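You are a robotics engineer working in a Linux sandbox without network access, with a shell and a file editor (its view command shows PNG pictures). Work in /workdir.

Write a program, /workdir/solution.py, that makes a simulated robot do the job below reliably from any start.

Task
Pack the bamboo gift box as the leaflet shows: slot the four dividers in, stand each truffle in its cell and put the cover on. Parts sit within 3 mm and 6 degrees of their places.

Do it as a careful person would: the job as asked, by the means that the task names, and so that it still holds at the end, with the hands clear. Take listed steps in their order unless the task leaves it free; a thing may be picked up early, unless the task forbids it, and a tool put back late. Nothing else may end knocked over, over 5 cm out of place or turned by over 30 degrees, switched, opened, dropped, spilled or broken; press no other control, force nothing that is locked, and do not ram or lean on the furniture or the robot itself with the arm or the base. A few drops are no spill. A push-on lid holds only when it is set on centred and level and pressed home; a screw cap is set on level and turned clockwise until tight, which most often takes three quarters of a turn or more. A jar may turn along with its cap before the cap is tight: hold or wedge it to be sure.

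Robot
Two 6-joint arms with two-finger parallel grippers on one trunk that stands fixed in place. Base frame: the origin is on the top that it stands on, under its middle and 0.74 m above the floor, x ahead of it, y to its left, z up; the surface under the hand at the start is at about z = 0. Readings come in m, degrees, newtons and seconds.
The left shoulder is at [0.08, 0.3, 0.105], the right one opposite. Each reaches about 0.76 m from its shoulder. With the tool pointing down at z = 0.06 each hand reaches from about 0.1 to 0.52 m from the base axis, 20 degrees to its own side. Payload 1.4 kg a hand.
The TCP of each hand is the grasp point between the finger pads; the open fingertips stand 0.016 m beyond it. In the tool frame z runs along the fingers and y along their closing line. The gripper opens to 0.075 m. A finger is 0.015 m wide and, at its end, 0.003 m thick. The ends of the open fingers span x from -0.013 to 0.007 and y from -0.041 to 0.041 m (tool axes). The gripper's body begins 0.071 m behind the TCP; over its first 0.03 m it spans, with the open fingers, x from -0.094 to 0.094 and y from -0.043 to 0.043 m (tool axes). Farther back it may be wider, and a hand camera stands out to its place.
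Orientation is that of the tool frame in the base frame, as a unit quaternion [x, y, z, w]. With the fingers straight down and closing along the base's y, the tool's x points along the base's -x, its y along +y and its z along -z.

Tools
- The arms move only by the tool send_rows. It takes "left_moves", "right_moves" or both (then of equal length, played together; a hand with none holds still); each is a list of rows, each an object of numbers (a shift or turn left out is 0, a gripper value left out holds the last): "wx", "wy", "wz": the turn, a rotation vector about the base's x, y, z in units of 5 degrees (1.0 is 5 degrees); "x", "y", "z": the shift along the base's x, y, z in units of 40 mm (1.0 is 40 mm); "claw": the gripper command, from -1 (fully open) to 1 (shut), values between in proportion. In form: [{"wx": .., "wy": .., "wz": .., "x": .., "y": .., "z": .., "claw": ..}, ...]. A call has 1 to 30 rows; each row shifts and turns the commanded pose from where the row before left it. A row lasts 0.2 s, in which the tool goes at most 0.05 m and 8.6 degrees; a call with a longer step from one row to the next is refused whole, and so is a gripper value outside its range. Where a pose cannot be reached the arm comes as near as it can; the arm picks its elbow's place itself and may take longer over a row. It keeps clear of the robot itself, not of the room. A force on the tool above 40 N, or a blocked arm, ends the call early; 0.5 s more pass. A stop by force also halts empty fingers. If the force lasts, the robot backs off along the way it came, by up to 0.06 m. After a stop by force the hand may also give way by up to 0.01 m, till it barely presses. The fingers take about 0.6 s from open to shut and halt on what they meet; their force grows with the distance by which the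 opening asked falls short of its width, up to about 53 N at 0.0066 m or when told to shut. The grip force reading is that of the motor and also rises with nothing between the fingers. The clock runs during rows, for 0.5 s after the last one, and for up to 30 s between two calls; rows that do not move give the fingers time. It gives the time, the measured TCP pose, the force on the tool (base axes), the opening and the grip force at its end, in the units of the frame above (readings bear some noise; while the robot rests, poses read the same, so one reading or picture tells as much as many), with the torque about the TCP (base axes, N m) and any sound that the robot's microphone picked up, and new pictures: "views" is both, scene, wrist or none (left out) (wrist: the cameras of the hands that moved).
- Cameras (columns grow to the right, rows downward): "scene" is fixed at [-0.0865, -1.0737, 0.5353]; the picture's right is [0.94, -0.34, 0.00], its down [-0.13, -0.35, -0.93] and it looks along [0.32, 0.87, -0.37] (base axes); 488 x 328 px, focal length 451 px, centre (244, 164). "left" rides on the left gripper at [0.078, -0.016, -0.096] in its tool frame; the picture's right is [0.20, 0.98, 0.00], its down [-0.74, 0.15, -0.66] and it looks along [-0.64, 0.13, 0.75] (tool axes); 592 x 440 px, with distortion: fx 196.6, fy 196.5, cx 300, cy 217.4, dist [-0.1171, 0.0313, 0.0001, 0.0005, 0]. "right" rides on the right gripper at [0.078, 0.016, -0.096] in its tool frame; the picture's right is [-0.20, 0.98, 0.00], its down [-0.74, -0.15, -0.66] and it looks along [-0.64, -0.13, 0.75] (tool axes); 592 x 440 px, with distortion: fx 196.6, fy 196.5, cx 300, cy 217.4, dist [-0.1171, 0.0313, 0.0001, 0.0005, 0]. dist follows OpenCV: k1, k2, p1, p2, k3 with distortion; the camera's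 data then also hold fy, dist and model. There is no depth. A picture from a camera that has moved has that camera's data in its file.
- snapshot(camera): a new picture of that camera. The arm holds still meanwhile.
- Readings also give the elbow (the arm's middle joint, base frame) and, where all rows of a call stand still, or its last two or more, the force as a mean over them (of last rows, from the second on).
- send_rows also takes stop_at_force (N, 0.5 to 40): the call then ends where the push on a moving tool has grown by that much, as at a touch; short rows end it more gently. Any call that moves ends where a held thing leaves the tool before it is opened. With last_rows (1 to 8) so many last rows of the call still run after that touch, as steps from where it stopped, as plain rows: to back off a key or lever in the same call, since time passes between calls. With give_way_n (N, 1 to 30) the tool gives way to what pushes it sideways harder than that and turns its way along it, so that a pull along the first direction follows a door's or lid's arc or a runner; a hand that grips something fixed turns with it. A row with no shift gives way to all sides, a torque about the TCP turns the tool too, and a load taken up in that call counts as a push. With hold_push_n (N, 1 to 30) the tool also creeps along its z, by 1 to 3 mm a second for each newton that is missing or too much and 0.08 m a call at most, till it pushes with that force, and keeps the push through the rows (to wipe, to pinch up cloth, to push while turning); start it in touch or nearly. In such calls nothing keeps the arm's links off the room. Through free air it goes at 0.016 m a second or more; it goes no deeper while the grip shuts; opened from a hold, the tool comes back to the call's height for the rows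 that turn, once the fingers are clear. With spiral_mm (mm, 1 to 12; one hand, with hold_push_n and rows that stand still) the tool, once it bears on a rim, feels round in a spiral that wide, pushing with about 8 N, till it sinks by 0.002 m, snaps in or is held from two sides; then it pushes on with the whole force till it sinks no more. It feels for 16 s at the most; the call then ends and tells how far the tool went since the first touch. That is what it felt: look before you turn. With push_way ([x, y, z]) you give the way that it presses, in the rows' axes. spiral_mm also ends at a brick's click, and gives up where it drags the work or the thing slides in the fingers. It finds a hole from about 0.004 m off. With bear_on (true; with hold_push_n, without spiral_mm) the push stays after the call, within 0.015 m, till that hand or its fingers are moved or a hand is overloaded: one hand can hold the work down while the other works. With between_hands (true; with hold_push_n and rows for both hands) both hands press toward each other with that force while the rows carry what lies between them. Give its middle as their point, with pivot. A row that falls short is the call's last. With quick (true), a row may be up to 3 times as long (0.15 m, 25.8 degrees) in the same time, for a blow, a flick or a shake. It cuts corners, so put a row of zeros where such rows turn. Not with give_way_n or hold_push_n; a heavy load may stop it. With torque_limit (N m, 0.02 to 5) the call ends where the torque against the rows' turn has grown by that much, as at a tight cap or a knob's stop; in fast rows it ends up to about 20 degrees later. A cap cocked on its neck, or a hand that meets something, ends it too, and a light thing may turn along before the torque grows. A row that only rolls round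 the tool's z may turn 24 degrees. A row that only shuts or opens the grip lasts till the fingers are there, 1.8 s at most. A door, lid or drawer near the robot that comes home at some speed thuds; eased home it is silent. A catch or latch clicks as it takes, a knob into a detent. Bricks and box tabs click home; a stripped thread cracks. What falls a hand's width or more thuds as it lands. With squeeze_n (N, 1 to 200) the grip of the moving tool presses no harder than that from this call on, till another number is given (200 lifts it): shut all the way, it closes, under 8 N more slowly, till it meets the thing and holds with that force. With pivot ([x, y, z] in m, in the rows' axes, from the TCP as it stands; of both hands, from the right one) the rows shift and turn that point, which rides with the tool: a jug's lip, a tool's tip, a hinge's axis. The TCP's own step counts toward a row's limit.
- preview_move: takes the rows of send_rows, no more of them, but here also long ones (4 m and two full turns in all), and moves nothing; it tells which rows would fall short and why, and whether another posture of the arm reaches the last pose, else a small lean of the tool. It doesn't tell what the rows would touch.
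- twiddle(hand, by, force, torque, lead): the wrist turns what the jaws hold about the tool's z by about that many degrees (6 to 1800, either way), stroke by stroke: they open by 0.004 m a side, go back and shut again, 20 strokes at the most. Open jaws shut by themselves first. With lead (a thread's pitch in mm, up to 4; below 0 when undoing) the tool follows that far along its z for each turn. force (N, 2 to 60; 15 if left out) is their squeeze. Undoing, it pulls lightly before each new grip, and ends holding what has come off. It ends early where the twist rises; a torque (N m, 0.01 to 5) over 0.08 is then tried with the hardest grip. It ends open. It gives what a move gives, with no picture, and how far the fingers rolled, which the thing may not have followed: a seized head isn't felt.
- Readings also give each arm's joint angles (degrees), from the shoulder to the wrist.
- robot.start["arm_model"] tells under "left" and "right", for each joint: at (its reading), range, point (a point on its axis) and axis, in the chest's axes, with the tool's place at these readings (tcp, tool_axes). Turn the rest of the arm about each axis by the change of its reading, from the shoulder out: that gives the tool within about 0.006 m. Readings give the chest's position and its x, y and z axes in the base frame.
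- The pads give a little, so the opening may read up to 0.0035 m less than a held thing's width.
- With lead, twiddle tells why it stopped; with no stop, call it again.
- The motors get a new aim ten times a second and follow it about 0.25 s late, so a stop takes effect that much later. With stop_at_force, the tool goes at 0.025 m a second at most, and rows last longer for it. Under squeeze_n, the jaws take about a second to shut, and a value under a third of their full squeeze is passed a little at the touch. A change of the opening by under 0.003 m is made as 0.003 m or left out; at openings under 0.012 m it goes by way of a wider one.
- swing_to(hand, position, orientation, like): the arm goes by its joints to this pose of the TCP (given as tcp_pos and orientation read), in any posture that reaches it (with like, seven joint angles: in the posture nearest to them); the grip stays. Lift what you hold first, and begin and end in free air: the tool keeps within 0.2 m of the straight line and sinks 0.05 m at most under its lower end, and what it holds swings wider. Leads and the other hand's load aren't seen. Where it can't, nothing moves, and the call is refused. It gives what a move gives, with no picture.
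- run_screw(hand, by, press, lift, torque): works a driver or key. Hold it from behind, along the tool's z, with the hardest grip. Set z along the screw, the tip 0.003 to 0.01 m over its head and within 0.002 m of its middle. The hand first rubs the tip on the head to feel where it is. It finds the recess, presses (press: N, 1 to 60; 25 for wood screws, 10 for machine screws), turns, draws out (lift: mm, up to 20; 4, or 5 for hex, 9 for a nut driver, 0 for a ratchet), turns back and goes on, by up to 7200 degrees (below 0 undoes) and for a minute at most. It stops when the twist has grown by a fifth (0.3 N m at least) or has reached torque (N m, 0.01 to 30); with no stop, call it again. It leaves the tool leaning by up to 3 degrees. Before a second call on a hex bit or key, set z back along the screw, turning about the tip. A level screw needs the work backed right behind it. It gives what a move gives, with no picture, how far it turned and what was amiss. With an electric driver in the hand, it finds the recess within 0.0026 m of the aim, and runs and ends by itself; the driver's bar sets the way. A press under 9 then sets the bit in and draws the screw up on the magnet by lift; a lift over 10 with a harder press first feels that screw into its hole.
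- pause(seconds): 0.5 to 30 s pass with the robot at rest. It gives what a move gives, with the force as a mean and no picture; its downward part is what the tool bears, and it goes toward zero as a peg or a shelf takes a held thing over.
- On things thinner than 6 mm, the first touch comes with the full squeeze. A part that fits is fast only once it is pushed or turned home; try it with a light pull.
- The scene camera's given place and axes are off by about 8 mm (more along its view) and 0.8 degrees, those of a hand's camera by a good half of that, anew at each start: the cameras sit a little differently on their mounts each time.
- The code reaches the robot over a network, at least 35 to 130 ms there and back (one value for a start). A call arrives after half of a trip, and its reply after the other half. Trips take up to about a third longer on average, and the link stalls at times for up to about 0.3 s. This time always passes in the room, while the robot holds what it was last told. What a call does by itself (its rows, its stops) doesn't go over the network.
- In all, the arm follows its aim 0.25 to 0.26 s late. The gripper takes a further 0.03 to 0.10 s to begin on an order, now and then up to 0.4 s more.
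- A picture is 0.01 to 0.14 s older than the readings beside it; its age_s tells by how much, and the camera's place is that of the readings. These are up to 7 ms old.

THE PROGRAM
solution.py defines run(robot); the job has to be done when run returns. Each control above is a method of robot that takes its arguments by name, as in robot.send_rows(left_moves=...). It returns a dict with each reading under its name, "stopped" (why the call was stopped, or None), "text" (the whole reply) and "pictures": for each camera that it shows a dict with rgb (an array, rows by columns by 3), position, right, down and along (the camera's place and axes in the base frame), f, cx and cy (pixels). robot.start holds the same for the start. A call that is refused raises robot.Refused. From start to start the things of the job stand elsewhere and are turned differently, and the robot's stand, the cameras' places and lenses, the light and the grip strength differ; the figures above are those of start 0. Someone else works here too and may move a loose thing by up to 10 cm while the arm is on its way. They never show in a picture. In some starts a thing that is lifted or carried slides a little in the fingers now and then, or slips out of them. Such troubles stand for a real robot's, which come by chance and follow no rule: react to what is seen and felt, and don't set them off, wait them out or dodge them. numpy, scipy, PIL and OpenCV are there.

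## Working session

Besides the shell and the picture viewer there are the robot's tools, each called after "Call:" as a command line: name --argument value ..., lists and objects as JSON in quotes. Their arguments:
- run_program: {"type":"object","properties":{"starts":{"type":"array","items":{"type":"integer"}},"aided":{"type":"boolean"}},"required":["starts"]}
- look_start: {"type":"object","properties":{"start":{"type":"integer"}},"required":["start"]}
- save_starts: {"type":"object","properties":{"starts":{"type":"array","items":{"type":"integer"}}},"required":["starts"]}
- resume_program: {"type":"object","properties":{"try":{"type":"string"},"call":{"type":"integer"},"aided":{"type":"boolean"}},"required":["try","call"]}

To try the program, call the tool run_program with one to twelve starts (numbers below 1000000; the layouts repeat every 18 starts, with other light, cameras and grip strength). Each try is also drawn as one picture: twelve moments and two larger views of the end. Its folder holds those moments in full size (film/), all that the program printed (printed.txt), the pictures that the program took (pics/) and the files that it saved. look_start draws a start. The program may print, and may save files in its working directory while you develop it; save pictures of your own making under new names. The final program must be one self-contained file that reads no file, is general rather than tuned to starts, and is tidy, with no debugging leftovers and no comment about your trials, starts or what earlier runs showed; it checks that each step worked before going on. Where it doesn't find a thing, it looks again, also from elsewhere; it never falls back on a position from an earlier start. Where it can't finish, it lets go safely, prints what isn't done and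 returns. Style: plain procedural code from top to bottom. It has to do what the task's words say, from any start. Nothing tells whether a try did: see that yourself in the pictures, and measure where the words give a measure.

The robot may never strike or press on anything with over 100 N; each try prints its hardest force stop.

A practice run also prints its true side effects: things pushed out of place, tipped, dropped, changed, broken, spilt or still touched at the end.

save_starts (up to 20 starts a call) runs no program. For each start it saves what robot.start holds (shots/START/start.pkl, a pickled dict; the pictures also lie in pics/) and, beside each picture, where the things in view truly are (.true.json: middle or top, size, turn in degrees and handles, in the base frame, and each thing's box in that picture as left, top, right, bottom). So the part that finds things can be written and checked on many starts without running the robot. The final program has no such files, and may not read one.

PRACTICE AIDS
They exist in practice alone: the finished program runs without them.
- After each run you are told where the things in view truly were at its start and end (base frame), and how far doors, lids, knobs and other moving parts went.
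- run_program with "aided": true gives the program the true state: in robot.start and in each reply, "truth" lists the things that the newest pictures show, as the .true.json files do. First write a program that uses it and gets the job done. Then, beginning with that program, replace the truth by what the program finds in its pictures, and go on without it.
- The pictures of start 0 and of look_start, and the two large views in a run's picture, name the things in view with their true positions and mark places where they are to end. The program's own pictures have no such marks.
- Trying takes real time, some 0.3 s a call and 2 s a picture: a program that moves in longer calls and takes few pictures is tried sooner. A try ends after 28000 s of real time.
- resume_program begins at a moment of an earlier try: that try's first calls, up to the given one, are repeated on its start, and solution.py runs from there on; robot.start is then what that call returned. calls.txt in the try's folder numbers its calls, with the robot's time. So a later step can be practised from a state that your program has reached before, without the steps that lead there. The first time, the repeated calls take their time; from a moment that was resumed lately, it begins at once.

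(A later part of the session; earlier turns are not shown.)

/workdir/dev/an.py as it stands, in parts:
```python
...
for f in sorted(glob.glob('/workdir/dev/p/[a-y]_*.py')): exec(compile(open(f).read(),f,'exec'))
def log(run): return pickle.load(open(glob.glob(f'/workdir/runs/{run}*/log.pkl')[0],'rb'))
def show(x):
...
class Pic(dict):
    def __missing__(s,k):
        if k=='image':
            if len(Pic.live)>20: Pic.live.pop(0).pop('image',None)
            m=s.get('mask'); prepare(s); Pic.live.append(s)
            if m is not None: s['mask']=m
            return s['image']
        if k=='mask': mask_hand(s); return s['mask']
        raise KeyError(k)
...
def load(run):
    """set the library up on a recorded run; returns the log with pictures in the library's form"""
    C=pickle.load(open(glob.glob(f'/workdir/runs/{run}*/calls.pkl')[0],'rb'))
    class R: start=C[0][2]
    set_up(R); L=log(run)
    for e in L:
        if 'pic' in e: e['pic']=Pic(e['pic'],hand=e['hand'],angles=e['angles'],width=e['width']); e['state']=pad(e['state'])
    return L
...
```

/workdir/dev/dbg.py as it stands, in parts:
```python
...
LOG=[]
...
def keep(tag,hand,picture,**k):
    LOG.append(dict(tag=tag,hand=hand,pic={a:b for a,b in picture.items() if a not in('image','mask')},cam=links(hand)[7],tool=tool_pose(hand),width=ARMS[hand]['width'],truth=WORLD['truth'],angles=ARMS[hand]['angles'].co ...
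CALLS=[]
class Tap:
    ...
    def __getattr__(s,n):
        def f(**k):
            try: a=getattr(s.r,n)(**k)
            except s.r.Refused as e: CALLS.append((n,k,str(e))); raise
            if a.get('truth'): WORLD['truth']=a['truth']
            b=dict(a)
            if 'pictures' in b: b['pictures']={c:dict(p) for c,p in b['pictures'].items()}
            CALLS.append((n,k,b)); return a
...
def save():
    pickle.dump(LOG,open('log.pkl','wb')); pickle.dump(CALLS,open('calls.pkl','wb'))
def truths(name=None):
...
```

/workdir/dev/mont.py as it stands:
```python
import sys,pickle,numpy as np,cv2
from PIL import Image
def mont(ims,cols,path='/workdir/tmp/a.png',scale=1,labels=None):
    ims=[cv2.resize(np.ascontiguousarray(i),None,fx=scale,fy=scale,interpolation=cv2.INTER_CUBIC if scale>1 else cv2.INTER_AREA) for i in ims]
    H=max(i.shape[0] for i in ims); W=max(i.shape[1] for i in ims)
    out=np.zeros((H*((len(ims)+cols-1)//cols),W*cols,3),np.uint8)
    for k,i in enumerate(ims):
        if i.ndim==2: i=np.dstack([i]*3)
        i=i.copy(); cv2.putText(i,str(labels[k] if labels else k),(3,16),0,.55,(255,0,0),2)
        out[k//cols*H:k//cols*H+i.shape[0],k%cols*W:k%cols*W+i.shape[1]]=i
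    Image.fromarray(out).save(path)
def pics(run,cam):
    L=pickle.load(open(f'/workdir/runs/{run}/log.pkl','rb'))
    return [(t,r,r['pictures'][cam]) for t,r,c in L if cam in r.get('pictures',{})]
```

```bash
cd /workdir/dev; python - <<'E'
import re
s=open('dbg.py').read()
s=s.replace("""pic={a:b for a,b in picture.items() if a not in('image','mask')}""","""pic={**{a:b for a,b in picture.items() if a not in('image','mask','rgb')},'png':cv2.imencode('.png',picture['rgb'][:335],[cv2.IMWRITE_PNG_COMPRESSION,1])[1].tobytes()}""")
s=s.replace("""b['pictures']={c:dict(p) for c,p in b['pictures'].items()}""","""b['pictures']={c:{x:y for x,y in p.items() if x!='rgb'} for c,p in b['pictures'].items()}""")
s=s.replace("""    pickle.dump(LOG,open('log.pkl','wb')); pickle.dump(CALLS,open('calls.pkl','wb'))""","""    for k in range(0,len(LOG),50): pickle.dump(LOG[k:k+50],open('log%02d.pkl'%(k//50),'wb'))
    pickle.dump(CALLS,open('calls.pkl','wb'))""")
open('dbg.py','w').write(s)
s=open('an.py').read()
s=s.replace("""def log(run): return pickle.load(open(glob.glob(f'/workdir/runs/{run}*/log.pkl')[0],'rb'))""","""def log(run): return [e for f in sorted(glob.glob(glob.glob(f'/workdir/runs/{run}*')[0]+'/log*.pkl')) for e in pickle.load(open(f,'rb'))]""")
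s=s.replace("""    def __missing__(s,k):
""","""    def __missing__(s,k):
        if k=='rgb':
            im=cv2.imdecode(np.frombuffer(s['png'],np.uint8),1); return np.vstack([im,np.zeros((440-len(im),)+im.shape[1:],np.uint8)])
""")
open('an.py','w').write(s)
E
grep -vE 'track n|swing|close_in|slot_in|rise ' ../runs/029_start3/trace.txt | grep -E 'grip|dot_off|in_cell |>>>' | cut -c1-170 | sed -n 12,190p; cat ../tmp/v2.py
```

```text
t275.4 c240 grip left 15 -> 15.2 force 0.1
t295.2 c252 grip right 41 -> 41.0 force 0.1
t304.5 c263 grip right 31 -> 31.0 force 0.0
t305.5 c264 grip right 24 -> 25.3 force 1.8
t306.2 c265 grip right 30 -> 30.2 force 0.1
t307.3 c266 grip right 24 -> 24.3 force 5.2
t326.6 c285 set_in_cell right x1 to [310.3 -20.   31.7] miss [-0.1  0.9 -0.1 -0.   0.  -0.1] F[-0.6, -0.1, 0.8] w24.3  
   dot_off (-1, 0) hang 0.0 pic78 [ 0.7 -1.2] true [-0.  -1.1  1. ] tilt 1
t327.8 c287 grip right 31 -> 31.2 force 0.0
   dot_off (-1, 0) hang 0.0 pic79 [ 1.1 -1.5] true [ 1.  -1.2  0. ] tilt 0
t328.8 c289 grip right 31 -> 31.2 force 0.0
t329.7 c290 grip right 24 -> 24.8 force 3.2
t334.4 c296 set_in_cell right x1 to [308.2 -17.4  30.8] miss [ 0.6  0.6  0.8 -0.1  0.3 -0.1] F[1.7, 1.7, 3.8] w24.8  
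   dot_off (-1, 0) hang 0.0 pic82 [-1.   0.9] true [-1.   0.9  0. ] tilt 0
t335.5 c298 grip right 31 -> 30.7 force 0.0
   dot_off (-1, 0) hang 0.0 pic83 [-1.   1.1] true [-1.   0.9  0. ] tilt 0
   see_in_cell white pic84 [308.7 -16.6  22. ] d[-1.   1.2 -0. ] tilt 0 s2.04
   in_cell (-1, 0) pic84 off 1.5 [-0.9  1.2 -0. ] true [-1.   0.9  0. ] tilt 0
t348.3 c308 grip right 41 -> 40.8 force 0.1
t356.9 c319 grip right 31 -> 30.7 force 0.0
t358.2 c320 grip right 24 -> 24.5 force 3.6
t372.5 c329 grip right 41 -> 41.5 force 0.0
t380.4 c337 grip right 41 -> 41.5 force 0.1
t386.4 c344 grip right 31 -> 31.5 force 0.1
t387.3 c345 grip right 24 -> 24.8 force 2.2
t402.0 c359 set_in_cell right x1 to [311.3 -66.   33. ] miss [-0.4 -0.3  1.2  0.   0.1  0. ] F[2.8, 1.4, 2.8] w24.8  
   dot_off (-1, -1) hang 0.6 pic99 [-3.  -0.1] true [-0.9 -0.1  0. ] tilt 0
t407.6 c367 set_in_cell right x1 to [314.6 -66.6  33. ] miss [-0.1 -1.1  1.3 -0.1 -0.   0. ] F[-0.6, -0.1, 3.1] w24.8  
   dot_off (-1, -1) hang 0.6 pic103 [-0.3  0.4] true [2.2 0.8 0. ] tilt 0
t408.8 c369 grip right 31 -> 30.7 force 0.1
   dot_off (-1, -1) hang 0.0 pic104 [0.5 0.1] true [2.2 0.8 0. ] tilt 0
   see_in_cell dark pic105 [315.3 -66.8  22. ] d[1.7 0.3 0. ] tilt 0 s1.95
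   in_cell (-1, -1) pic105 off 1.8 [1.7 0.3 0. ] true [2.2 0.8 0. ] tilt 0
t417.7 c379 grip right 41 -> 40.8 force 0.1
t423.6 c386 grip right 31 -> 28.8 force 0.1
t424.3 c387 grip right 24 -> 25.0 force 1.1
t425.2 c388 grip right 30 -> 30.0 force 0.0
t426.1 c389 grip right 24 -> 24.0 force 5.3
>>> Starting a step afresh, as the truffle isn't between the fingers
t433.8 c398 grip right 32 -> 32.0 force 0.0
t495.8 c439 grip right 41 -> 41.0 force 0.1
>>> Starting a step afresh, as a white truffle has moved
t559.9 c484 grip right 41 -> 41.0 force 0.0
t567.0 c492 grip right 31 -> 31.0 force 0.1
t568.0 c493 grip right 24 -> 24.8 force 4.5
t581.2 c505 set_in_cell right x1 to [361.3 -20.4  32.7] miss [-0.5 -0.4  0.7  0.2 -0.2 -0.1] F[0.9, 1.5, 1.6] w24.8  
   dot_off (0, 0) hang 0.2 pic151 [-0.1 -0.7] true [-0. -1.  1.] tilt 0
t582.5 c507 grip right 31 -> 30.7 force 0.1
   dot_off (0, 0) hang 0.0 pic152 [-0.  -3.1] true [-0.1 -3.   0. ] tilt 0
t583.4 c509 grip right 31 -> 30.7 force 0.1
t584.4 c510 grip right 24 -> 24.5 force 4.6
t588.1 c514 set_in_cell right x1 to [360.5 -19.3  29.4] miss [-1.3 -0.4  0.2  0.2 -0.1  0. ] F[4.3, 3.4, 4.2] w24.5  
   dot_off (0, 0) hang 0.0 pic154 [-1.1 -2.3] true [-1. -2.  0.] tilt 0
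t592.5 c520 set_in_cell right x1 to [360.6 -18.7  29.4] miss [ 0.5  0.2 -0.5  0.1  0.1  0. ] F[3.3, 3.9, 5.6] w24.5  
   dot_off (0, 0) hang 0.0 pic157 [-0.2  0.3] true [0. 1. 0.] tilt 0
t593.7 c522 grip right 31 -> 30.5 force 0.0
   dot_off (0, 0) hang 0.0 pic158 [-0.2  0.2] true [0. 1. 0.] tilt 0
   see_in_cell pink pic159 [361.3 -16.9  22. ] d[ 0.4  0.5 -0. ] tilt 0 s2.04
   in_cell (0, 0) pic159 off 0.7 [ 0.4  0.5 -0. ] true [0. 1. 0.] tilt 0
t609.8 c534 grip right 41 -> 40.5 force 0.0
t616.2 c542 grip right 31 -> 31.5 force 0.0
t617.1 c543 grip right 24 -> 25.5 force 0.7
t618.0 c544 grip right 30 -> 30.5 force 0.2
t619.0 c545 grip right 24 -> 24.5 force 4.0
t631.9 c556 set_in_cell right x1 to [310.6  30.2  33.1] miss [ 0.3 -0.7  0.6 -0.1  0.   0.1] F[0.8, 0.5, 2.2] w24.5  
   dot_off (-1, 1) hang 0.0 pic168 [ 4.8 -0.7] true [ 2.8 -1.2  0. ] tilt 0
t637.0 c562 set_in_cell right x1 to [305.1  31.4  33.1] miss [ 0.6 -0.3  1.5  0.1  0.  -0.1] F[2.5, 1.7, 1.1] w24.5  
>>> Trying again, as the top of a dark truffle isn't to be seen in its cell
t653.0 c578 set_in_cell right x1 to [310.1  30.3  33.1] miss [ 0.  -0.5  0.2 -0.1 -0.1 -0. ] F[3.5, 2.3, 5.6] w24.5  
   dot_off (-1, 1) hang 0.0 pic176 [ 4.1 -0.4] true [ 1.8 -0.2  0. ] tilt 0
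t659.2 c586 set_in_cell right x1 to [304.6  31.8  33.1] miss [-1.2  1.   0.2  0.  -0.1  0.2] F[1.9, -0.7, 0.8] w24.5  
   dot_off (-1, 1) hang 0.0 pic179 [-1.6 -0.9] true [-4.2 -1.1  0. ] tilt 0
t664.2 c592 set_in_cell right x1 to [304.7  32.2  33.1] miss [ 0.3 -0.2  1.7  0.2  0.2  0. ] F[0.7, 2.1, 0.6] w24.5  
>>> Trying again, as the top of a dark truffle isn't to be seen in its cell
t681.6 c610 set_in_cell right x1 to [310.1  30.8  33.1] miss [-0.7 -0.7  0.4 -0.1  0.1  0. ] F[2.3, 1.6, 0.4] w24.5  
>>> Starting a step afresh, as the top of a dark truffle isn't to be seen in its cell
t692.6 c618 grip right 32 -> 32.5 force 0.0
t751.4 c657 grip right 41 -> 41.5 force 0.1
t758.9 c666 grip right 31 -> 31.5 force 0.0
t759.9 c667 grip right 24 -> 25.0 force 2.9
t772.5 c679 set_in_cell right x1 to [361.3 -65.1  32.3] miss [-0.1  0.3  0.6 -0.1 -0.  -0.1] F[1.4, 0.7, 4.0] w25.0  
   dot_off (0, -1) hang 0.0 pic211 [ 0.6 -0.3] true [ 0.1 -0.   0. ] tilt 0
t773.7 c681 grip right 31 -> 31.0 force 0.1
   dot_off (0, -1) hang 0.0 pic212 [ 0.6 -0.1] true [ 0.1 -0.   0. ] tilt 0
   see_in_cell white pic213 [363.  -65.6  22. ] d[ 0.7 -0.2 -0. ] tilt 0 s1.95
   in_cell (0, -1) pic213 off 0.7 [ 0.7 -0.2 -0. ] true [ 0.1 -0.   0. ] tilt 0
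t789.8 c692 grip left 41 -> 41.3 force 0.1
t795.6 c699 grip left 31 -> 31.2 force 0.1
t796.5 c700 grip left 24 -> 25.0 force 3.6
t812.1 c715 set_in_cell left x1 to [357.5  31.7  31.4] miss [ 1.   1.2  2.5 -0.2  0.2  0. ] F[0.5, -0.1, 2.1] w25.0  
   dot_off (0, 1) hang 2.4 pic223 [ 2.1 -0.6] true [-0.2 -1.   4. ] tilt 1
t817.3 c722 set_in_cell left x1 to [356.   31.2  31.4] miss [-1.2 -1.3 -0.3  0.  -0.2 -0. ] F[5.0, -3.8, 2.4] w25.0  
   dot_off (0, 1) hang 0.0 pic226 [9.  0.3] true [-4.1  1.1  0. ] tilt 0
t833.8 c743 set_in_cell left x1 to [340.1  32.6  31.4] miss [ 1.4  0.5  2.2 -0.3  0.3 -0.4] F[2.6, 0.7, 2.4] w25.0  
   dot_off (0, 1) hang 1.8 pic232 [-8.5  0.6] true [-9.4  0.6  3. ] tilt 2
t850.1 c763 set_in_cell left x1 to [351.2  33.1  31.4] miss [ 0.1  1.   1.  -0.1  0.2 -0.2] F[0.7, -0.5, 1.9] w25.0  
   dot_off (0, 1) hang 0.3 pic237 [10.   5.2] true [-0.4  0.1  2. ] tilt 3
t855.5 c770 set_in_cell left x1 to [340.8  26.9  31.4] miss [ 1.4  1.3  0.8 -0.1  0.6 -0. ] F[2.6, -1.7, 0.8] w25.0  
   dot_off (0, 1) hang 0.5 pic240 [-8.4 -6. ] true [-9.8 -6.4  2. ] tilt 2
t860.9 c777 set_in_cell left x1 to [351.8  33.2  31.4] miss [-0.4  0.4 -0.1 -0.1  0.  -0. ] F[0.4, -0.4, 2.5] w25.0  
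   dot_off (0, 1) hang 0.0 pic243 [10.3  0.9] true [-1.4  0.1  1. ] tilt 2
t877.5 c798 set_in_cell left x1 to [336.7  31.4  31.4] miss [ 1.4  1.4  0.5 -0.3  0.3  0.3] F[5.7, -4.0, 1.6] w25.0  
   dot_off (0, 1) hang 0.0 pic249 [-8.3 -2.5] true [-10.7  -1.1   1. ] tilt 4
t889.6 c814 set_in_cell left x1 to [348.2  34.5  31.4] miss [-0.2 -1.   0.   0.1 -0.2  0.1] F[-3.9, 2.8, 0.6] w25.0  
   dot_off (0, 1) hang 0.0 pic255 [10.2  2.8] true [-2.4  2.3  0. ] tilt 2
t890.8 c816 grip left 31 -> 31.0 force 0.1
   dot_off (0, 1) hang 0.0 pic256 [ 9.6 -1.9] true [-2.4  2.3  0. ] tilt 0
   see_in_cell white pic257 [350.1  36.6  22. ] d[-2.1  1.8  0. ] tilt 0 s1.89
   in_cell (0, 1) pic257 off 2.7 [-1.9  1.9  0. ] true [-2.4  2.3  0. ] tilt 0
t899.3 c826 grip left 31 -> 31.0 force 0.1
t905.4 c834 grip left 31 -> 31.0 force 0.1
t906.4 c835 grip left 24 -> 24.5 force 2.6
t917.6 c845 set_in_cell left x1 to [351.2  33.9  31. ] miss [ 0.4  1.3  2.3 -0.2  0.3  0.1] F[-0.4, -0.1, 2.9] w24.5  
   dot_off (0, 1) hang 1.8 pic265 [9.6 0.7] true [0.4 0.1 0. ] tilt 0
t924.0 c854 set_in_cell left x1 to [340.9  30.7  31. ] miss [ 0.2 -0.2  1.3 -0.1  0.1  0. ] F[4.4, -1.9, 4.0] w24.5  
   dot_off (0, 1) hang 1.1 pic269 [-10.4  -1.7] true [-9.7 -1.2  0. ] tilt 0
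t929.4 c860 set_in_cell left x1 to [351.2  33.2  31. ] miss [ 0.8  0.9  1.6 -0.1 -0.  -0. ] F[1.9, -2.2, 4.3] w24.5  
   dot_off (0, 1) hang 0.8 pic271 [ 0.5 -1.2] true [0.4 0.1 0. ] tilt 0
t931.5 c862 grip left 31 -> 31.5 force 0.0
   dot_off (0, 1) hang 0.0 pic272 [ 1.  -0.9] true [0.4 0.1 0. ] tilt 0
   see_in_cell white pic273 [353.   33.3  22. ] d[ 1.1 -0.7  0. ] tilt 0 s1.99
   in_cell (0, 1) pic273 off 1.3 [ 1.1 -0.7  0. ] true [0.4 0.1 0. ] tilt 0
t941.4 c872 grip left 41 -> 41.5 force 0.0
t947.1 c879 grip left 31 -> 29.5 force 0.1
t948.0 c880 grip left 24 -> 25.5 force 1.3
t949.6 c881 grip left 30 -> 30.5 force 0.0
t950.5 c882 grip left 24 -> 24.5 force 4.7
t963.1 c896 set_in_cell left x1 to [303.8  33.   31.8] miss [ 0.2 -0.5  0.9  0.   0.2  0.1] F[-0.5, -0.2, 1.1] w24.5  
   dot_off (-1, 1) hang 0.0 pic283 [ 0.7 -0.4] true [ 1.3 -0.6  1. ] tilt 0
t964.2 c898 grip left 31 -> 31.5 force 0.1
   dot_off (-1, 1) hang 0.0 pic284 [ 1.3 -0.7] true [ 1.2 -1.5  0. ] tilt 0
   see_in_cell dark pic285 [305.1  30.3  22. ] d[ 1.4 -1.3  0. ] tilt 0 s1.88
   in_cell (-1, 1) pic285 off 1.9 [ 1.3 -1.4  0. ] true [ 1.2 -1.5  0. ] tilt 0
t978.0 c909 grip right 41 -> 41.0 force 0.2
t984.7 c917 grip right 31 -> 31.0 force 0.1
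t985.4 c918 grip right 24 -> 24.0 force 0.1
t986.3 c919 grip right 30 -> 30.0 force 0.1
t987.3 c920 grip right 24 -> 24.0 force 0.0
t988.2 c921 grip right 30 -> 30.0 force 0.0
t989.1 c922 grip right 24 -> 23.0 force 0.0
t989.9 c923 grip right 29 -> 29.0 force 0.0
t990.8 c924 grip right 22 -> 22.0 force 0.1
t991.6 c925 grip right 28 -> 28.0 force 0.2
t992.5 c926 grip right 22 -> 21.0 force 0.0
>>> Starting a step afresh, as the truffle isn't between the fingers
t997.7 c933 grip right 29 -> 29.0 force 0.0
t1056.3 c976 grip right 41 -> 41.0 force 0.1
t1067.7 c989 grip right 31 -> 31.0 force 0.1
t1068.7 c990 grip right 24 -> 24.8 force 3.8
t1091.1 c1011 set_in_cell right x1 to [401.  -10.6  31.2] miss [-1.2  1.1  0.3 -0.1 -0.4  0. ] F[6.2, 3.2, 4.1] w24.8  
   dot_off (1, 0) hang 0.0 pic313 [ 7.2 -3.7] true [-3.9 -0.1  0. ] tilt 0
t1096.3 c1018 set_in_cell right x1 to [391.9  -8.4  31.2] miss [ 0.8 -0.8  0.4  0.2  0.4 -0.2] F[-5.1, -5.3, -1.4] w24.8  
   dot_off (1, 0) hang 0.1 pic316 [-8.8  3. ] true [-10.6   4.3   2. ] tilt 1
t1102.5 c1026 set_in_cell right x1 to [402.7 -11.1  31.2] miss [ 1.4 -0.4  1.2  0.3  0.2 -0.2] F[-1.6, -0.6, -0.1] w24.8  
   dot_off (1, 0) hang 1.3 pic319 [1.  0.8] true [-0.8  1.6  3. ] tilt 1
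t1103.7 c1028 grip right 31 -> 30.7 force 0.0
   dot_off (1, 0) hang 0.0 pic320 [3.1 3.4] true [3.4 3.4 0. ] tilt 0
   see_in_cell white pic321 [408.9  -7.7  22. ] d[ 3.1  3.6 -0. ] tilt 0 s1.89
   in_cell (1, 0) pic321 off 4.8 [ 3.4  3.4 -0. ] true [3.4 3.4 0. ] tilt 0
t1113.3 c1038 grip right 31 -> 30.7 force 0.0
>>> Starting a step afresh, as a white truffle has moved
t1190.3 c1097 grip right 31 -> 30.7 force 0.1
>>> Starting a step afresh, as a white truffle has moved
t1262.4 c1152 grip right 31 -> 30.7 force 0.0
>>> Starting a step afresh, as a white truffle has moved
>>> Starting a step afresh, as a white truffle isn't where it was
t1390.8 c1240 grip right 31 -> 30.7 force 0.0
>>> Starting a step afresh, as a white truffle has moved
t1463.5 c1295 grip right 31 -> 30.7 force 0.1
>>> Starting a step afresh, as a white truffle has moved
t1540.3 c1350 grip right 31 -> 30.7 force 0.1
>>> Starting a step afresh, as a white truffle has moved
>>> Starting a step afresh, as a white truffle isn't where it was
>>> Starting a step afresh, as a white truffle isn't where it was
t1733.3 c1470 grip right 41 -> 40.8 force 0.0
t1742.0 c1480 grip right 31 -> 30.7 force 0.0
t1743.7 c1481 grip right 24 -> 24.3 force 3.5
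t1767.7 c1505 set_in_cell right x1 to [413.4 -58.9  30.8] miss [-0.5 -0.3  1.8 -0.1 -0.4  0.2] F[0.6, 0.2, 5.8] w24.3  
   dot_off (1, -1) hang 1.3 pic499 [-1.8 -0.3] true [-2.3 -0.4  0. ] tilt 0
exec(open('/workdir/dev/an.py').read())
L=load(sys.argv[1]); ims=[]
for k in map(int,sys.argv[2:]):
    e=L[k]; p=e['pic']; WORLD['state']=e['state']; ARMS[e['hand']]['eye']=e['eye']; mask_hand(p)
    im=cv2.resize(masked(p)[0:300,190:410],None,fx=1.8,fy=1.8,interpolation=cv2.INTER_CUBIC); cv2.putText(im,f"{k} {e['tag']} t{e['time']}",(4,14),0,.5,(255,0,0)); ims.append(im)
while len(ims)%4: ims.append(ims[0]*0)
cv2.imwrite('/workdir/tmp/m.png',np.vstack([np.hstack(ims[i:i+4]) for i in range(0,len(ims),4)])[...,::-1])
```

```bash
cd /workdir/dev; ./mk dbg e9; python -c "import ast;ast.parse(open('/workdir/solution.py').read())"; df -h /workdir | tail -1
```

```text
/dev/vda        252G  1.8G   80G   3% /
```

Call:
run_program --starts '[1,5,7]' --aided true

```text
start 1: the program ran to its end; ended at 157 s after 96 calls; force stops 0; side effects: none; picture: runs/030_start1/film.png
truly, at the start (base frame, m): bamboo gift box middle [0.219, -0.056, 0.013], turned -92.0 degrees; notched divider middle [0.155, 0.186, 0.021], turned -95.0 degrees; notched divider middle [0.191, 0.183, 0.021], turned -95.0 degrees; notched divider middle [0.227, 0.179, 0.021], turned -95.0 degrees; notched divider middle [0.262, 0.176, 0.021], turned -95.0 degrees; dark chocolate truffle middle [0.171, -0.232, 0.014], turned -12.0 degrees; dark chocolate truffle middle [0.376, -0.084, 0.014], turned 92.0 degrees; dark chocolate truffle middle [0.462, -0.107, 0.014], turned 56.0 degrees; white chocolate truffle middle [0.399, 0.003, 0.014], turned -58.0 degrees; white chocolate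 truffle middle [0.397, -0.223, 0.02], turned -114.0 degrees; white chocolate truffle middle [0.432, -0.416, 0.014], turned -113.0 degrees; white chocolate truffle middle [0.491, -0.244, 0.014], turned 83.0 degrees; pink chocolate truffle middle [0.362, -0.301, 0.02], turned -130.0 degrees; clear box cover middle [0.496, 0.253, 0.03], turned 103.0 degrees; slate board middle [0.333, -0.27, 0.003], turned -90.0 degrees; divider stand middle [0.209, 0.181, 0.01], turned -95.0 degrees
truly, at the end (base frame, m): bamboo gift box middle [0.219, -0.056, 0.013], turned -92.0 degrees; notched divider middle [0.155, 0.186, 0.021], turned -95.0 degrees; notched divider middle [0.191, 0.183, 0.021], turned -95.0 degrees; notched divider middle [0.227, 0.179, 0.021], turned -95.0 degrees; notched divider middle [0.262, 0.176, 0.021], turned -95.0 degrees; dark chocolate truffle middle [0.148, -0.404, 0.014], turned 137.0 degrees; dark chocolate truffle middle [0.171, -0.232, 0.014], turned -12.0 degrees; dark chocolate truffle middle [0.376, -0.084, 0.014], turned 92.0 degrees; dark chocolate truffle middle [0.462, -0.107, 0.014], turned 56.0 degrees; white chocolate truffle middle [0.399, 0.003, 0.014], turned -58.0 degrees; white chocolate truffle middle [0.397, -0.223, 0.02], turned -114.0 degrees; white chocolate truffle middle [0.432, -0.416, 0.014], turned -113.0 degrees; white chocolate truffle middle [0.491, -0.244, 0.014], turned 83.0 degrees; pink chocolate truffle middle [0.362, -0.301, 0.02], turned -130.0 degrees; clear box cover middle [0.218, -0.056, 0.038], turned 178.0 degrees; slate board middle [0.333, -0.27, 0.003], turned -90.0 degrees
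Starting a step afresh, as the cover isn't between the fingers
done 0 0 home calls 97 pics 32 cpu 55

start 5: the program ran to its end; ended at 138 s after 92 calls; force stops 0; side effects: none; picture: runs/030_start5/film.png
truly, at the start (base frame, m): 
truly, at the end (base frame, m): 
done 0 0 home calls 93 pics 35 cpu 51

start 7: the program ran to its end; ended at 137 s after 74 calls; force stops 0; side effects: none; picture: runs/030_start7/film.png
truly, at the start (base frame, m): bamboo gift box middle [0.237, 0.145, 0.013], turned -91.0 degrees; notched divider middle [0.189, 0.39, 0.021], turned -115.0 degrees; notched divider middle [0.222, 0.374, 0.021], turned -115.0 degrees; notched divider middle [0.254, 0.359, 0.021], turned -115.0 degrees; notched divider middle [0.287, 0.344, 0.021], turned -115.0 degrees; dark chocolate truffle middle [0.412, 0.046, 0.014], turned -88.0 degrees; dark chocolate truffle middle [0.1, -0.081, 0.014], turned 89.0 degrees; dark chocolate truffle middle [0.405, -0.183, 0.014], turned 153.0 degrees; dark chocolate truffle middle [0.395, -0.129, 0.014], turned -151.0 degrees; white chocolate truffle middle [0.301, -0.168, 0.02], turned -12.0 degrees; white chocolate truffle middle [0.266, 0.012, 0.014], turned -44.0 degrees; white chocolate truffle middle [0.362, 0.137, 0.014], turned 58.0 degrees; white chocolate truffle middle [0.336, -0.045, 0.02], turned 162.0 degrees; pink chocolate truffle middle [0.223, -0.199, 0.02], turned -158.0 degrees; clear box cover middle [0.459, 0.386, 0.03], turned 156.0 degrees; divider stand middle [0.238, 0.367, 0.01], turned -115.0 degrees
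truly, at the end (base frame, m): bamboo gift box middle [0.237, 0.145, 0.013], turned -91.0 degrees; notched divider middle [0.189, 0.39, 0.021], turned -115.0 degrees; notched divider middle [0.222, 0.374, 0.021], turned -115.0 degrees; notched divider middle [0.254, 0.359, 0.021], turned -115.0 degrees; notched divider middle [0.287, 0.344, 0.021], turned -115.0 degrees; dark chocolate truffle middle [0.412, 0.046, 0.014], turned -88.0 degrees; dark chocolate truffle middle [0.1, -0.081, 0.014], turned 89.0 degrees; dark chocolate truffle middle [0.405, -0.183, 0.014], turned 153.0 degrees; dark chocolate truffle middle [0.395, -0.129, 0.014], turned -151.0 degrees; white chocolate truffle middle [0.301, -0.168, 0.02], turned -12.0 degrees; white chocolate truffle middle [0.266, 0.012, 0.014], turned -44.0 degrees; white chocolate truffle middle [0.362, 0.137, 0.014], turned 58.0 degrees; white chocolate truffle middle [0.336, -0.045, 0.02], turned 162.0 degrees; pink chocolate truffle middle [0.223, -0.199, 0.02], turned -158.0 degrees; clear box cover middle [0.237, 0.145, 0.038], turned 179.0 degrees; divider stand middle [0.238, 0.367, 0.01], turned -115.0 degrees
done 0 0 home calls 75 pics 28 cpu 50
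```

```bash
cd /workdir; for s in 1 5 7; do echo == $s; grep -vE 'swing' runs/030_start$s/trace.txt | awk '/lift_cover|close_in|grip/{f=1} f' | cut -c1-170; done; ls -la runs/030_start1
```

```text
== 1
t88.6 c37 grip left 41 -> 41.1 force 0.0
t89.8 c38 close_in left x1 to [489.  256.6  96.2] miss [-0.3 -0.1 -1.4  0.  -0.2  0.2] F[5.6, -0.7, 1.1] w41.1  
   track n4 pic15 sup 0.84 innov [ 1.   0.1  0.4 -0.1  0.  -0.1]
t92.0 c40 close_in left x1 to [495.2 255.   61.8] miss [ 0.5 -0.   1.4  0.1  0.2  0.1] F[0.4, 0.4, 1.8] w41.1  
   track n4 pic16 sup 0.78 innov [ 0.2 -0.5 -0.6 -0.1  0.1 -0. ]
t95.2 c44 close_in left x3 to [495.3 254.9  61.8] miss [ 0.7 -0.8  0.5 -0.1  0.1  0.1] F[2.2, -1.1, 1.2] w41.1  
   track n4 pic17 sup 0.74 innov [ 0.3  0.3  0.4 -0.  -0.   0.2]
t97.2 c46 grip left 0 -> 22.4 force 21.4
t98.8 c47 rise left x1 to [496.7 255.6 125. ] miss [ 0.4  0.1  0.   0.1 -0.1 -0.1] F[-7.9, 0.5, -5.5] w22.4  
t102.6 c49 lift_cover left x2 to [338.7 271.6 125. ] miss [-0.6  0.3 -0.1 -0.  -0.   0. ] F[2.9, -0.4, 1.3] w0.0  
>>> Starting a step afresh, as the cover isn't between the fingers
t108.3 c57 grip left 15 -> 15.0 force 0.1
   track n4 pic19 sup 0.02 innov [-0.3 -0.2  0.  -0.   0.  -0. ]
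   track n4 pic19 sup 0.96 innov [ 1.6  0.1  0.4  0.1 -0.  -0.6]
   track n4 pic20 sup 0.74 innov [ 0.6 -1.3 -0.2 -0.1  0.  -0.1]
t116.3 c63 grip left 41 -> 41.1 force 0.0
t117.3 c64 close_in left x1 to [379.5 266.5  97. ] miss [-0.3 -0.5  0.1  0.  -0.1  0. ] F[0.7, -0.1, 1.1] w41.1  
   track n4 pic21 sup 0.80 innov [ 0.1  0.3 -0.7  0.   0.2 -0.2]
t119.5 c66 close_in left x1 to [379.8 266.6  62. ] miss [-0.4  0.6  0.6  0.2  0.1  0.1] F[-0.9, 1.2, 1.9] w41.1  
   track n4 pic22 sup 0.78 innov [-0.3  0.2 -1.   0.   0.2 -0. ]
t121.6 c68 grip left 0 -> 22.4 force 22.6
t123.2 c69 rise left x1 to [379.8 266.5 125. ] miss [ 0.3 -0.2 -2.  -0.2 -0.2  0. ] F[0.8, -0.4, -4.4] w22.4  
t124.4 c70 lift_cover left x1 to [338.6 270.8 125. ] miss [ 1.5 -0.9  0.7  0.1 -0.  -0.3] F[5.1, -0.2, -0.5] w22.4  
   track n4 pic23 sup 0.75 innov [ 0.6  0.   0.  -0.1  0.2  0.1]
   track n13 pic24 sup 0.72 innov [-1.3 -5.7  2.8 -0.7  0.1  0.2]
   track n4 pic24 sup 0.79 innov [ 0.1 -0.   0.   0.1 -0.1  0. ]
t129.5 c74 close_in left x1 to [220.1 -57.  114.9] miss [ 0.2 -0.9  0.9  0.2  0.1 -0.1] F[1.8, -2.3, 0.1] w22.4  
   track n13 pic25 sup 0.79 innov [-1.3 -0.8  1.1 -0.  -0.  -0.3]
   track n4 pic25 sup 0.80 innov [-0.  -0.   0.   0.1  0.   0. ]
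t135.3 c80 close_in left x5 to [219.3 -57.5  99.9] miss [-0.4 -0.8 -0.5  0.2  0.2 -0. ] F[-2.1, 3.5, -3.1] w22.4  
   track n13 pic26 sup 0.79 innov [-0.4  0.   1.1  0.1 -0.1 -0.1]
   track n4 pic26 sup 0.77 innov [ 0.   0.  -0.1 -0.1  0.  -0. ]
t137.0 c82 close_in left x1 to [218.8 -58.   92. ] miss [ 0.7  0.1  0.1 -0.   0.1  0.2] F[0.8, -0.8, 0.1] w22.4  
   track n13 pic27 sup 0.79 innov [ 0.9  0.6  0.5  0.1 -0.1  0.1]
   track n4 pic27 sup 0.79 innov [-0. -0. -0.  0.  0.  0.]
t139.6 c85 close_in left x2 to [219.  -58.1  84. ] miss [-0.2 -0.5 -0.1 -0.   0.  -0.1] F[2.2, -1.9, -0.1] w22.4  
   track n13 pic28 sup 0.77 innov [ 0.5  0.5  0.6  0.1 -0.1  0. ]
   track n4 pic28 sup 0.82 innov [ 0.  -0.   0.1  0.1 -0.  -0. ]
t141.2 c87 close_in left x1 to [219.  -58.1  76.9] miss [ 0.2  0.9 -0.2 -0.  -0.2 -0.1] F[0.0, 0.0, 0.6] w22.4  
   track n13 pic29 sup 0.66 innov [ 0.8  0.3  0.3  0.1 -0.1  0.2]
   track n4 pic29 sup 0.82 innov [ 0.  0. -0. -0. -0.  0.]
t142.7 c89 close_in left x1 to [219.3 -58.1  69.4] miss [-0.8 -0.4 -0.1 -0.2  0.  -0.1] F[1.0, -0.5, -0.2] w22.4  
   track n13 pic30 sup 0.58 innov [-0.4 -0.   0.6  0.  -0.  -0. ]
   track n4 pic30 sup 0.83 innov [-0. -0.  0. -0.  0.  0.]
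t144.1 c91 grip left 41 -> 41.5 force 0.1
t145.7 c92 put_cover left x1 to [219.2 -58.1 102. ] miss [-0.3 -0.8 -2.1  0.3  0.1 -0.1] F[-0.7, 0.0, -1.7] w41.5  
t146.9 c93 rise left x1 to [218.4 -57.7 125. ] miss [ 0.1  0.8  1.3 -0.1 -0.  -0.1] F[-3.6, 3.9, -2.7] w41.5  
   track n13 pic31 sup 0.57 innov [-2.3  0.7 -0.  -0.1  0.2 -0.4]
   track n4 pic31 sup 0.91 innov [-0.9  0.1 -1.7 -0.4  0.2 -0.3]
   cover_on_box [-0.9  0.1  6.3 -0.4  0.2 -0.3]
>>> done 0 0 home calls 97 pics 32 cpu 55
== 5
t85.7 c37 grip left 41 -> 41.0 force 0.1
t88.5 c40 close_in left x3 to [526.1 469.7  94.5] miss [ 0.2  0.1 -2.3  0.  -0.  -0.2] F[-1.5, -1.5, -1.8] w41.0  
   track n4 pic15 sup 0.78 innov [-1.4  3.7 -0.5  0.1 -0.4  0.1]
t89.7 c42 close_in left x1 to [524.  471.7  94.5] miss [ 1.5 -0.9  0.3 -0.1  0.2 -0. ] F[-3.3, -2.1, -3.4] w41.0  
   track n4 pic16 sup 0.76 innov [-0.2  0.4 -0.3  0.  -0.2  0.1]
t94.0 c46 close_in left x3 to [534.5 473.2  61.2] miss [ 0.1  0.3 -1.1 -0.1  0.1 -0. ] F[7.0, 3.3, 0.9] w41.0  
   track n4 pic17 sup 0.63 innov [ 2.3 -1.4 -0.1  0.1 -0.1 -0.2]
t95.4 c48 close_in left x1 to [535.1 472.6  61.2] miss [ 0.9 -0.3  1.4 -0.1  0.2  0.1] F[-2.2, 0.1, 1.2] w41.0  
   track n4 pic18 sup 0.66 innov [ 0.4 -0.9 -0.7  0.   0.1 -0.2]
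t97.6 c51 close_in left x2 to [535.1 472.2  61.2] miss [ 0.5 -0.1 -0.3 -0.   0.3  0.1] F[-6.3, -2.5, -2.1] w41.0  
   track n4 pic19 sup 0.63 innov [ 0.5 -0.  -0.4  0.1  0.1 -0.1]
t99.4 c53 grip left 0 -> 22.4 force 24.5
t101.0 c54 rise left x1 to [535.1 471.6 125. ] miss [-2.6  1.9 -2.8 -0.2 -0.6 -0. ] F[-4.1, -1.1, -4.9] w22.4  
t103.5 c55 lift_cover left x1 to [323.4 395.  125. ] miss [ 2.7 -0.9  0.4  0.1  0.2  0. ] F[2.8, 0.4, 0.2] w22.4  
   track n4 pic20 sup 0.73 innov [-0.6  0.2 -0.5  0.3 -0.   0.3]
   track n13 pic21 sup 0.69 innov [ 0.8 -0.3  1.4 -0.1  0.1  0.1]
   track n4 pic21 sup 0.68 innov [ 0.1  0.1 -0.2 -0.1  0.1 -0.3]
t108.4 c59 close_in left x1 to [232.5  76.7 114.9] miss [-1.8 -0.   1.8  0.1 -0.6 -0.1] F[2.2, -1.0, -0.6] w22.4  
   track n13 pic22 sup 0.69 innov [ 0.3 -0.3  0.5 -0.2  0.2  0. ]
t109.6 c61 close_in left x1 to [232.8  76.8 114.9] miss [-1.5  0.1  1.2  0.1 -0.3 -0.2] F[0.9, -1.1, 0.3] w22.4  
   track n13 pic23 sup 0.71 innov [ 0.2 -0.3  0.2 -0.1  0.1 -0. ]
   track n4 pic23 sup 0.74 innov [-0. -0. -0. -0.  0.  0.]
t112.4 c64 close_in left x2 to [233.   77.   99.9] miss [ 0.   0.5 -0.6  0.  -0.  -0.1] F[0.0, 0.8, -1.0] w22.4  
   track n13 pic24 sup 0.75 innov [-0.6 -0.4  0.3 -0.1  0.1 -0.1]
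   track n4 pic24 sup 0.77 innov [-0.   0.   0.   0.  -0.1 -0.1]
t114.0 c66 close_in left x1 to [232.9  76.8  91.9] miss [-0.1 -0.4  0.9  0.  -0.2  0.1] F[0.2, -0.1, 0.4] w22.4  
   track n13 pic25 sup 0.70 innov [-0.2 -0.  -0.  -0.1  0.2 -0. ]
t117.2 c70 close_in left x3 to [232.9  76.9  91.9] miss [-0.4 -0.3  0.1  0.1 -0.  -0. ] F[2.1, -2.7, -0.7] w22.4  
   track n13 pic26 sup 0.69 innov [-0.2 -0.2  0.5 -0.1  0.1  0. ]
t118.4 c72 close_in left x1 to [232.9  76.9  91.9] miss [-0.5 -0.4 -0.4  0.1 -0.1 -0.1] F[1.6, -3.2, 0.4] w22.4  
   track n13 pic27 sup 0.69 innov [-0.1 -0.2  0.4 -0.1  0.1 -0. ]
t119.7 c74 close_in left x1 to [232.9  77.   91.9] miss [-0.6  0.3 -0.2  0.1 -0.1 -0.1] F[1.0, -1.9, -2.7] w22.4  
   track n13 pic28 sup 0.68 innov [-0.5 -0.4  0.3 -0.1  0.1 -0.1]
t121.0 c76 close_in left x1 to [232.7  76.8  91.9] miss [-0.6 -0.2 -0.3  0.2 -0.1  0. ] F[1.0, -0.6, -1.1] w22.4  
   track n13 pic29 sup 0.68 innov [-0.3 -0.3  0.2 -0.1  0.1 -0.1]
   track n4 pic29 sup 0.71 innov [-0.3  0.   0.1  0.1 -0.1  0.1]
t123.5 c79 close_in left x2 to [232.8  76.4  83.8] miss [ 0.8  0.1 -0.1 -0.1  0.2  0.1] F[0.7, -2.2, -1.1] w22.4  
   track n13 pic30 sup 0.68 innov [ 0.1  0.5  0.1 -0.1  0.1 -0.1]
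t124.6 c81 close_in left x1 to [232.9  76.8  83.8] miss [ 0.  -0.3 -0.4 -0.1 -0.1  0.1] F[0.4, -1.3, -1.8] w22.4  
   track n13 pic31 sup 0.67 innov [ 0.6 -0.1 -0.3 -0.1  0.1 -0. ]
   track n4 pic31 sup 0.83 innov [-0.4 -0.2  0.1 -0.4  0.5 -0. ]
t126.1 c83 close_in left x1 to [233.1  76.9  76.7] miss [ 0.3 -0.1  0.6 -0.1 -0.2  0.2] F[1.6, -3.1, -0.4] w22.4  
   track n13 pic32 sup 0.64 innov [ 0.5  0.   0.1 -0.1  0.   0. ]
   track n4 pic32 sup 0.73 innov [ 0.3  0.1  0.1  0.   0.2 -0.1]
t127.7 c85 close_in left x1 to [233.2  77.6  69.1] miss [-1.7 -0.1 -0.6 -0.1 -0.1  0. ] F[1.6, -3.2, -1.0] w22.4  
   track n13 pic33 sup 0.60 innov [-0.   0.2 -0.  -0.1  0.   0. ]
   track n4 pic33 sup 0.84 innov [-0.3  0.1  0.2  0.1 -0.2  0. ]
t129.6 c87 grip left 41 -> 41.4 force 0.1
t131.1 c88 put_cover left x1 to [224.3  86.1 101. ] miss [ 1.1  0.4 -0.2 -0.1  0.3  0.1] F[0.9, 0.0, -2.3] w41.4  
t132.3 c89 rise left x1 to [224.8  85.  125. ] miss [ 0.9 -0.1 -0.2 -0.1  0.   0.2] F[-0.3, -0.3, -2.2] w41.4  
   track n13 pic34 sup 0.56 innov [-1.8 -0.1  0.8 -0.   0.1  0. ]
   track n4 pic34 sup 0.87 innov [ 0.1  0.9 -1.4  0.2  0.3  0.1]
   cover_on_box [0.1 0.9 6.6 0.2 0.3 0.1]
>>> done 0 0 home calls 93 pics 35 cpu 51
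== 7
t96.8 c39 grip left 41 -> 41.0 force 0.1
t97.9 c40 close_in left x1 to [448.8 385.9  97. ] miss [ 0.3  0.4 -1.6 -0.5 -0.  -0.2] F[6.9, 0.2, 1.3] w41.0  
   track n4 pic15 sup 0.76 innov [ 6.7  3.4  0.1  0.  -0.4  0.1]
t99.3 c42 close_in left x1 to [449.4 385.6  97. ] miss [-1.   1.   1.4  0.2  0.1 -0. ] F[-5.7, -0.9, -2.7] w41.0  
   track n4 pic16 sup 0.76 innov [-0.6 -0.3 -0.8 -0.2  0.   0.1]
t101.9 c44 close_in left x1 to [449.4 385.5  62. ] miss [ 1.  -0.1  0.5  0.1 -0.1 -0.3] F[-6.3, -1.0, -1.7] w41.0  
   track n4 pic17 sup 0.90 innov [ 2.  -0.6 -0.1 -0.1  0.1 -0.2]
t103.3 c46 close_in left x1 to [450.2 385.   62. ] miss [-0.1  0.3  1.3  0.2 -0.  -0.1] F[-6.3, -0.9, -0.4] w41.0  
   track n4 pic18 sup 0.90 innov [ 0.2 -1.3 -0.4 -0.1  0.2 -0.1]
t105.7 c48 grip left 0 -> 22.6 force 22.6
t107.3 c49 rise left x1 to [450.3 385.6 125. ] miss [ 0.5  0.3 -1.5 -0.1  0.1 -0. ] F[-5.8, -0.6, -3.5] w22.6  
t109.2 c50 lift_cover left x1 to [333.5 360.  125. ] miss [ 0.3 -0.8 -0.7 -0.2  0.1  0.2] F[3.9, 1.7, -0.8] w22.6  
   track n4 pic19 sup 0.78 innov [ 0.8 -0.1 -1.3  0.   0.4 -0.1]
   track n13 pic20 sup 0.61 innov [ 0.8 -0.   0.5 -0.1 -0.1  0.1]
   track n4 pic20 sup 0.82 innov [-0.   0.1 -0.2 -0.   0.1  0.1]
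t114.1 c54 close_in left x1 to [226.6 145.6 116.5] miss [ 0.9 -0.5 -0.1 -0.   0.3  0.1] F[2.0, -2.7, -0.7] w22.6  
   track n13 pic21 sup 0.57 innov [ 1.1  0.4  0.6 -0.  -0.1  0.1]
   track n4 pic21 sup 0.88 innov [-0.   0.   0.1  0.2  0.1 -0. ]
t116.1 c56 close_in left x1 to [226.7 146.  101.4] miss [ 0.7  0.3 -0.   0.1  0.2 -0.1] F[1.4, -2.4, -0.8] w22.6  
   track n13 pic22 sup 0.67 innov [ 0.2  0.   0.3 -0.  -0.  -0. ]
   track n4 pic22 sup 0.83 innov [ 0.   0.  -0.   0.1 -0.  -0. ]
t121.2 c61 close_in left x4 to [226.7 146.2  93.4] miss [-0.6  0.1 -0.1  0.1 -0.1  0.1] F[0.3, 0.2, -2.6] w22.6  
   track n13 pic23 sup 0.68 innov [-0.7 -0.2  0.3 -0.1  0.1 -0.1]
   track n4 pic23 sup 0.89 innov [ 0. -0.  0. -0. -0. -0.]
t123.0 c63 close_in left x1 to [226.4 146.2  85.4] miss [ 0.8  0.1  0.4  0.2  0.1 -0. ] F[-0.1, 1.2, -0.3] w22.6  
   track n13 pic24 sup 0.52 innov [-0.2 -1.  -0.  -0.1  0.1 -0.2]
   track n4 pic24 sup 0.89 innov [ 0.  0.  0.  0. -0. -0.]
t125.0 c65 close_in left x1 to [226.4 145.8  78.4] miss [ 0.4 -0.8 -0.2  0.1 -0.1  0.1] F[-0.4, 0.1, -0.2] w22.6  
   track n13 pic25 sup 0.56 innov [-0.4 -0.1  0.4 -0.   0.   0. ]
   track n4 pic25 sup 0.92 innov [ 0. -0.  0.  0. -0.  0.]
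t126.8 c67 close_in left x1 to [226.2 145.8  70.9] miss [ 0.2  0.2  0.3  0.1  0.1 -0.2] F[-0.4, 0.7, 1.0] w22.6  
   track n13 pic26 sup 0.51 innov [-0.2 -0.5  0.2 -0.   0.1 -0.1]
   track n4 pic26 sup 0.92 innov [ 0. -0.  0.  0. -0.  0.]
t128.3 c69 grip left 41 -> 41.5 force 0.0
t130.0 c70 put_cover left x1 to [225.2 145.5 106. ] miss [-1.5  0.3  0.2 -0.1 -0.5 -0. ] F[0.3, -0.8, -2.2] w41.5  
t131.0 c71 rise left x1 to [223.9 146.4 125. ] miss [-1.1  0.2 -0.3 -0.  -0.3 -0. ] F[-0.8, 1.3, -1.3] w41.5  
   track n13 pic27 sup 0.55 innov [ 0.5  0.1  0.  -0.1  0.   0.2]
   track n4 pic27 sup 0.84 innov [-0.8 -0.  -1.3 -0.2 -0.5 -0.2]
   cover_on_box [-0.8 -0.   6.7 -0.2 -0.5 -0.2]
>>> done 0 0 home calls 75 pics 28 cpu 50
total 16680
drwxr-xr-x  4 agent agent     4096 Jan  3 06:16 .
drwxr-xr-x 43 agent agent     4096 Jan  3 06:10 ..
-rw-r--r--  1 agent agent  2448709 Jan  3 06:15 calls.pkl
-rw-r--r--  1 agent agent     1921 Jan  1  1970 calls.txt
drwxr-xr-x  2 agent agent     4096 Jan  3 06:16 film
-rw-r--r--  1 agent agent  1555841 Jan  1  1970 film.png
-rw-r--r--  1 agent agent 12948460 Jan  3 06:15 log00.pkl
drwxr-xr-x  2 agent agent     4096 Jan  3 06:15 pics
-rw-r--r--  1 agent agent      101 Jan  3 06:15 printed.txt
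-rw-r--r--  1 agent agent    88122 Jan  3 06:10 solution.py
-rw-r--r--  1 agent agent     8003 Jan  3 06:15 trace.txt
```

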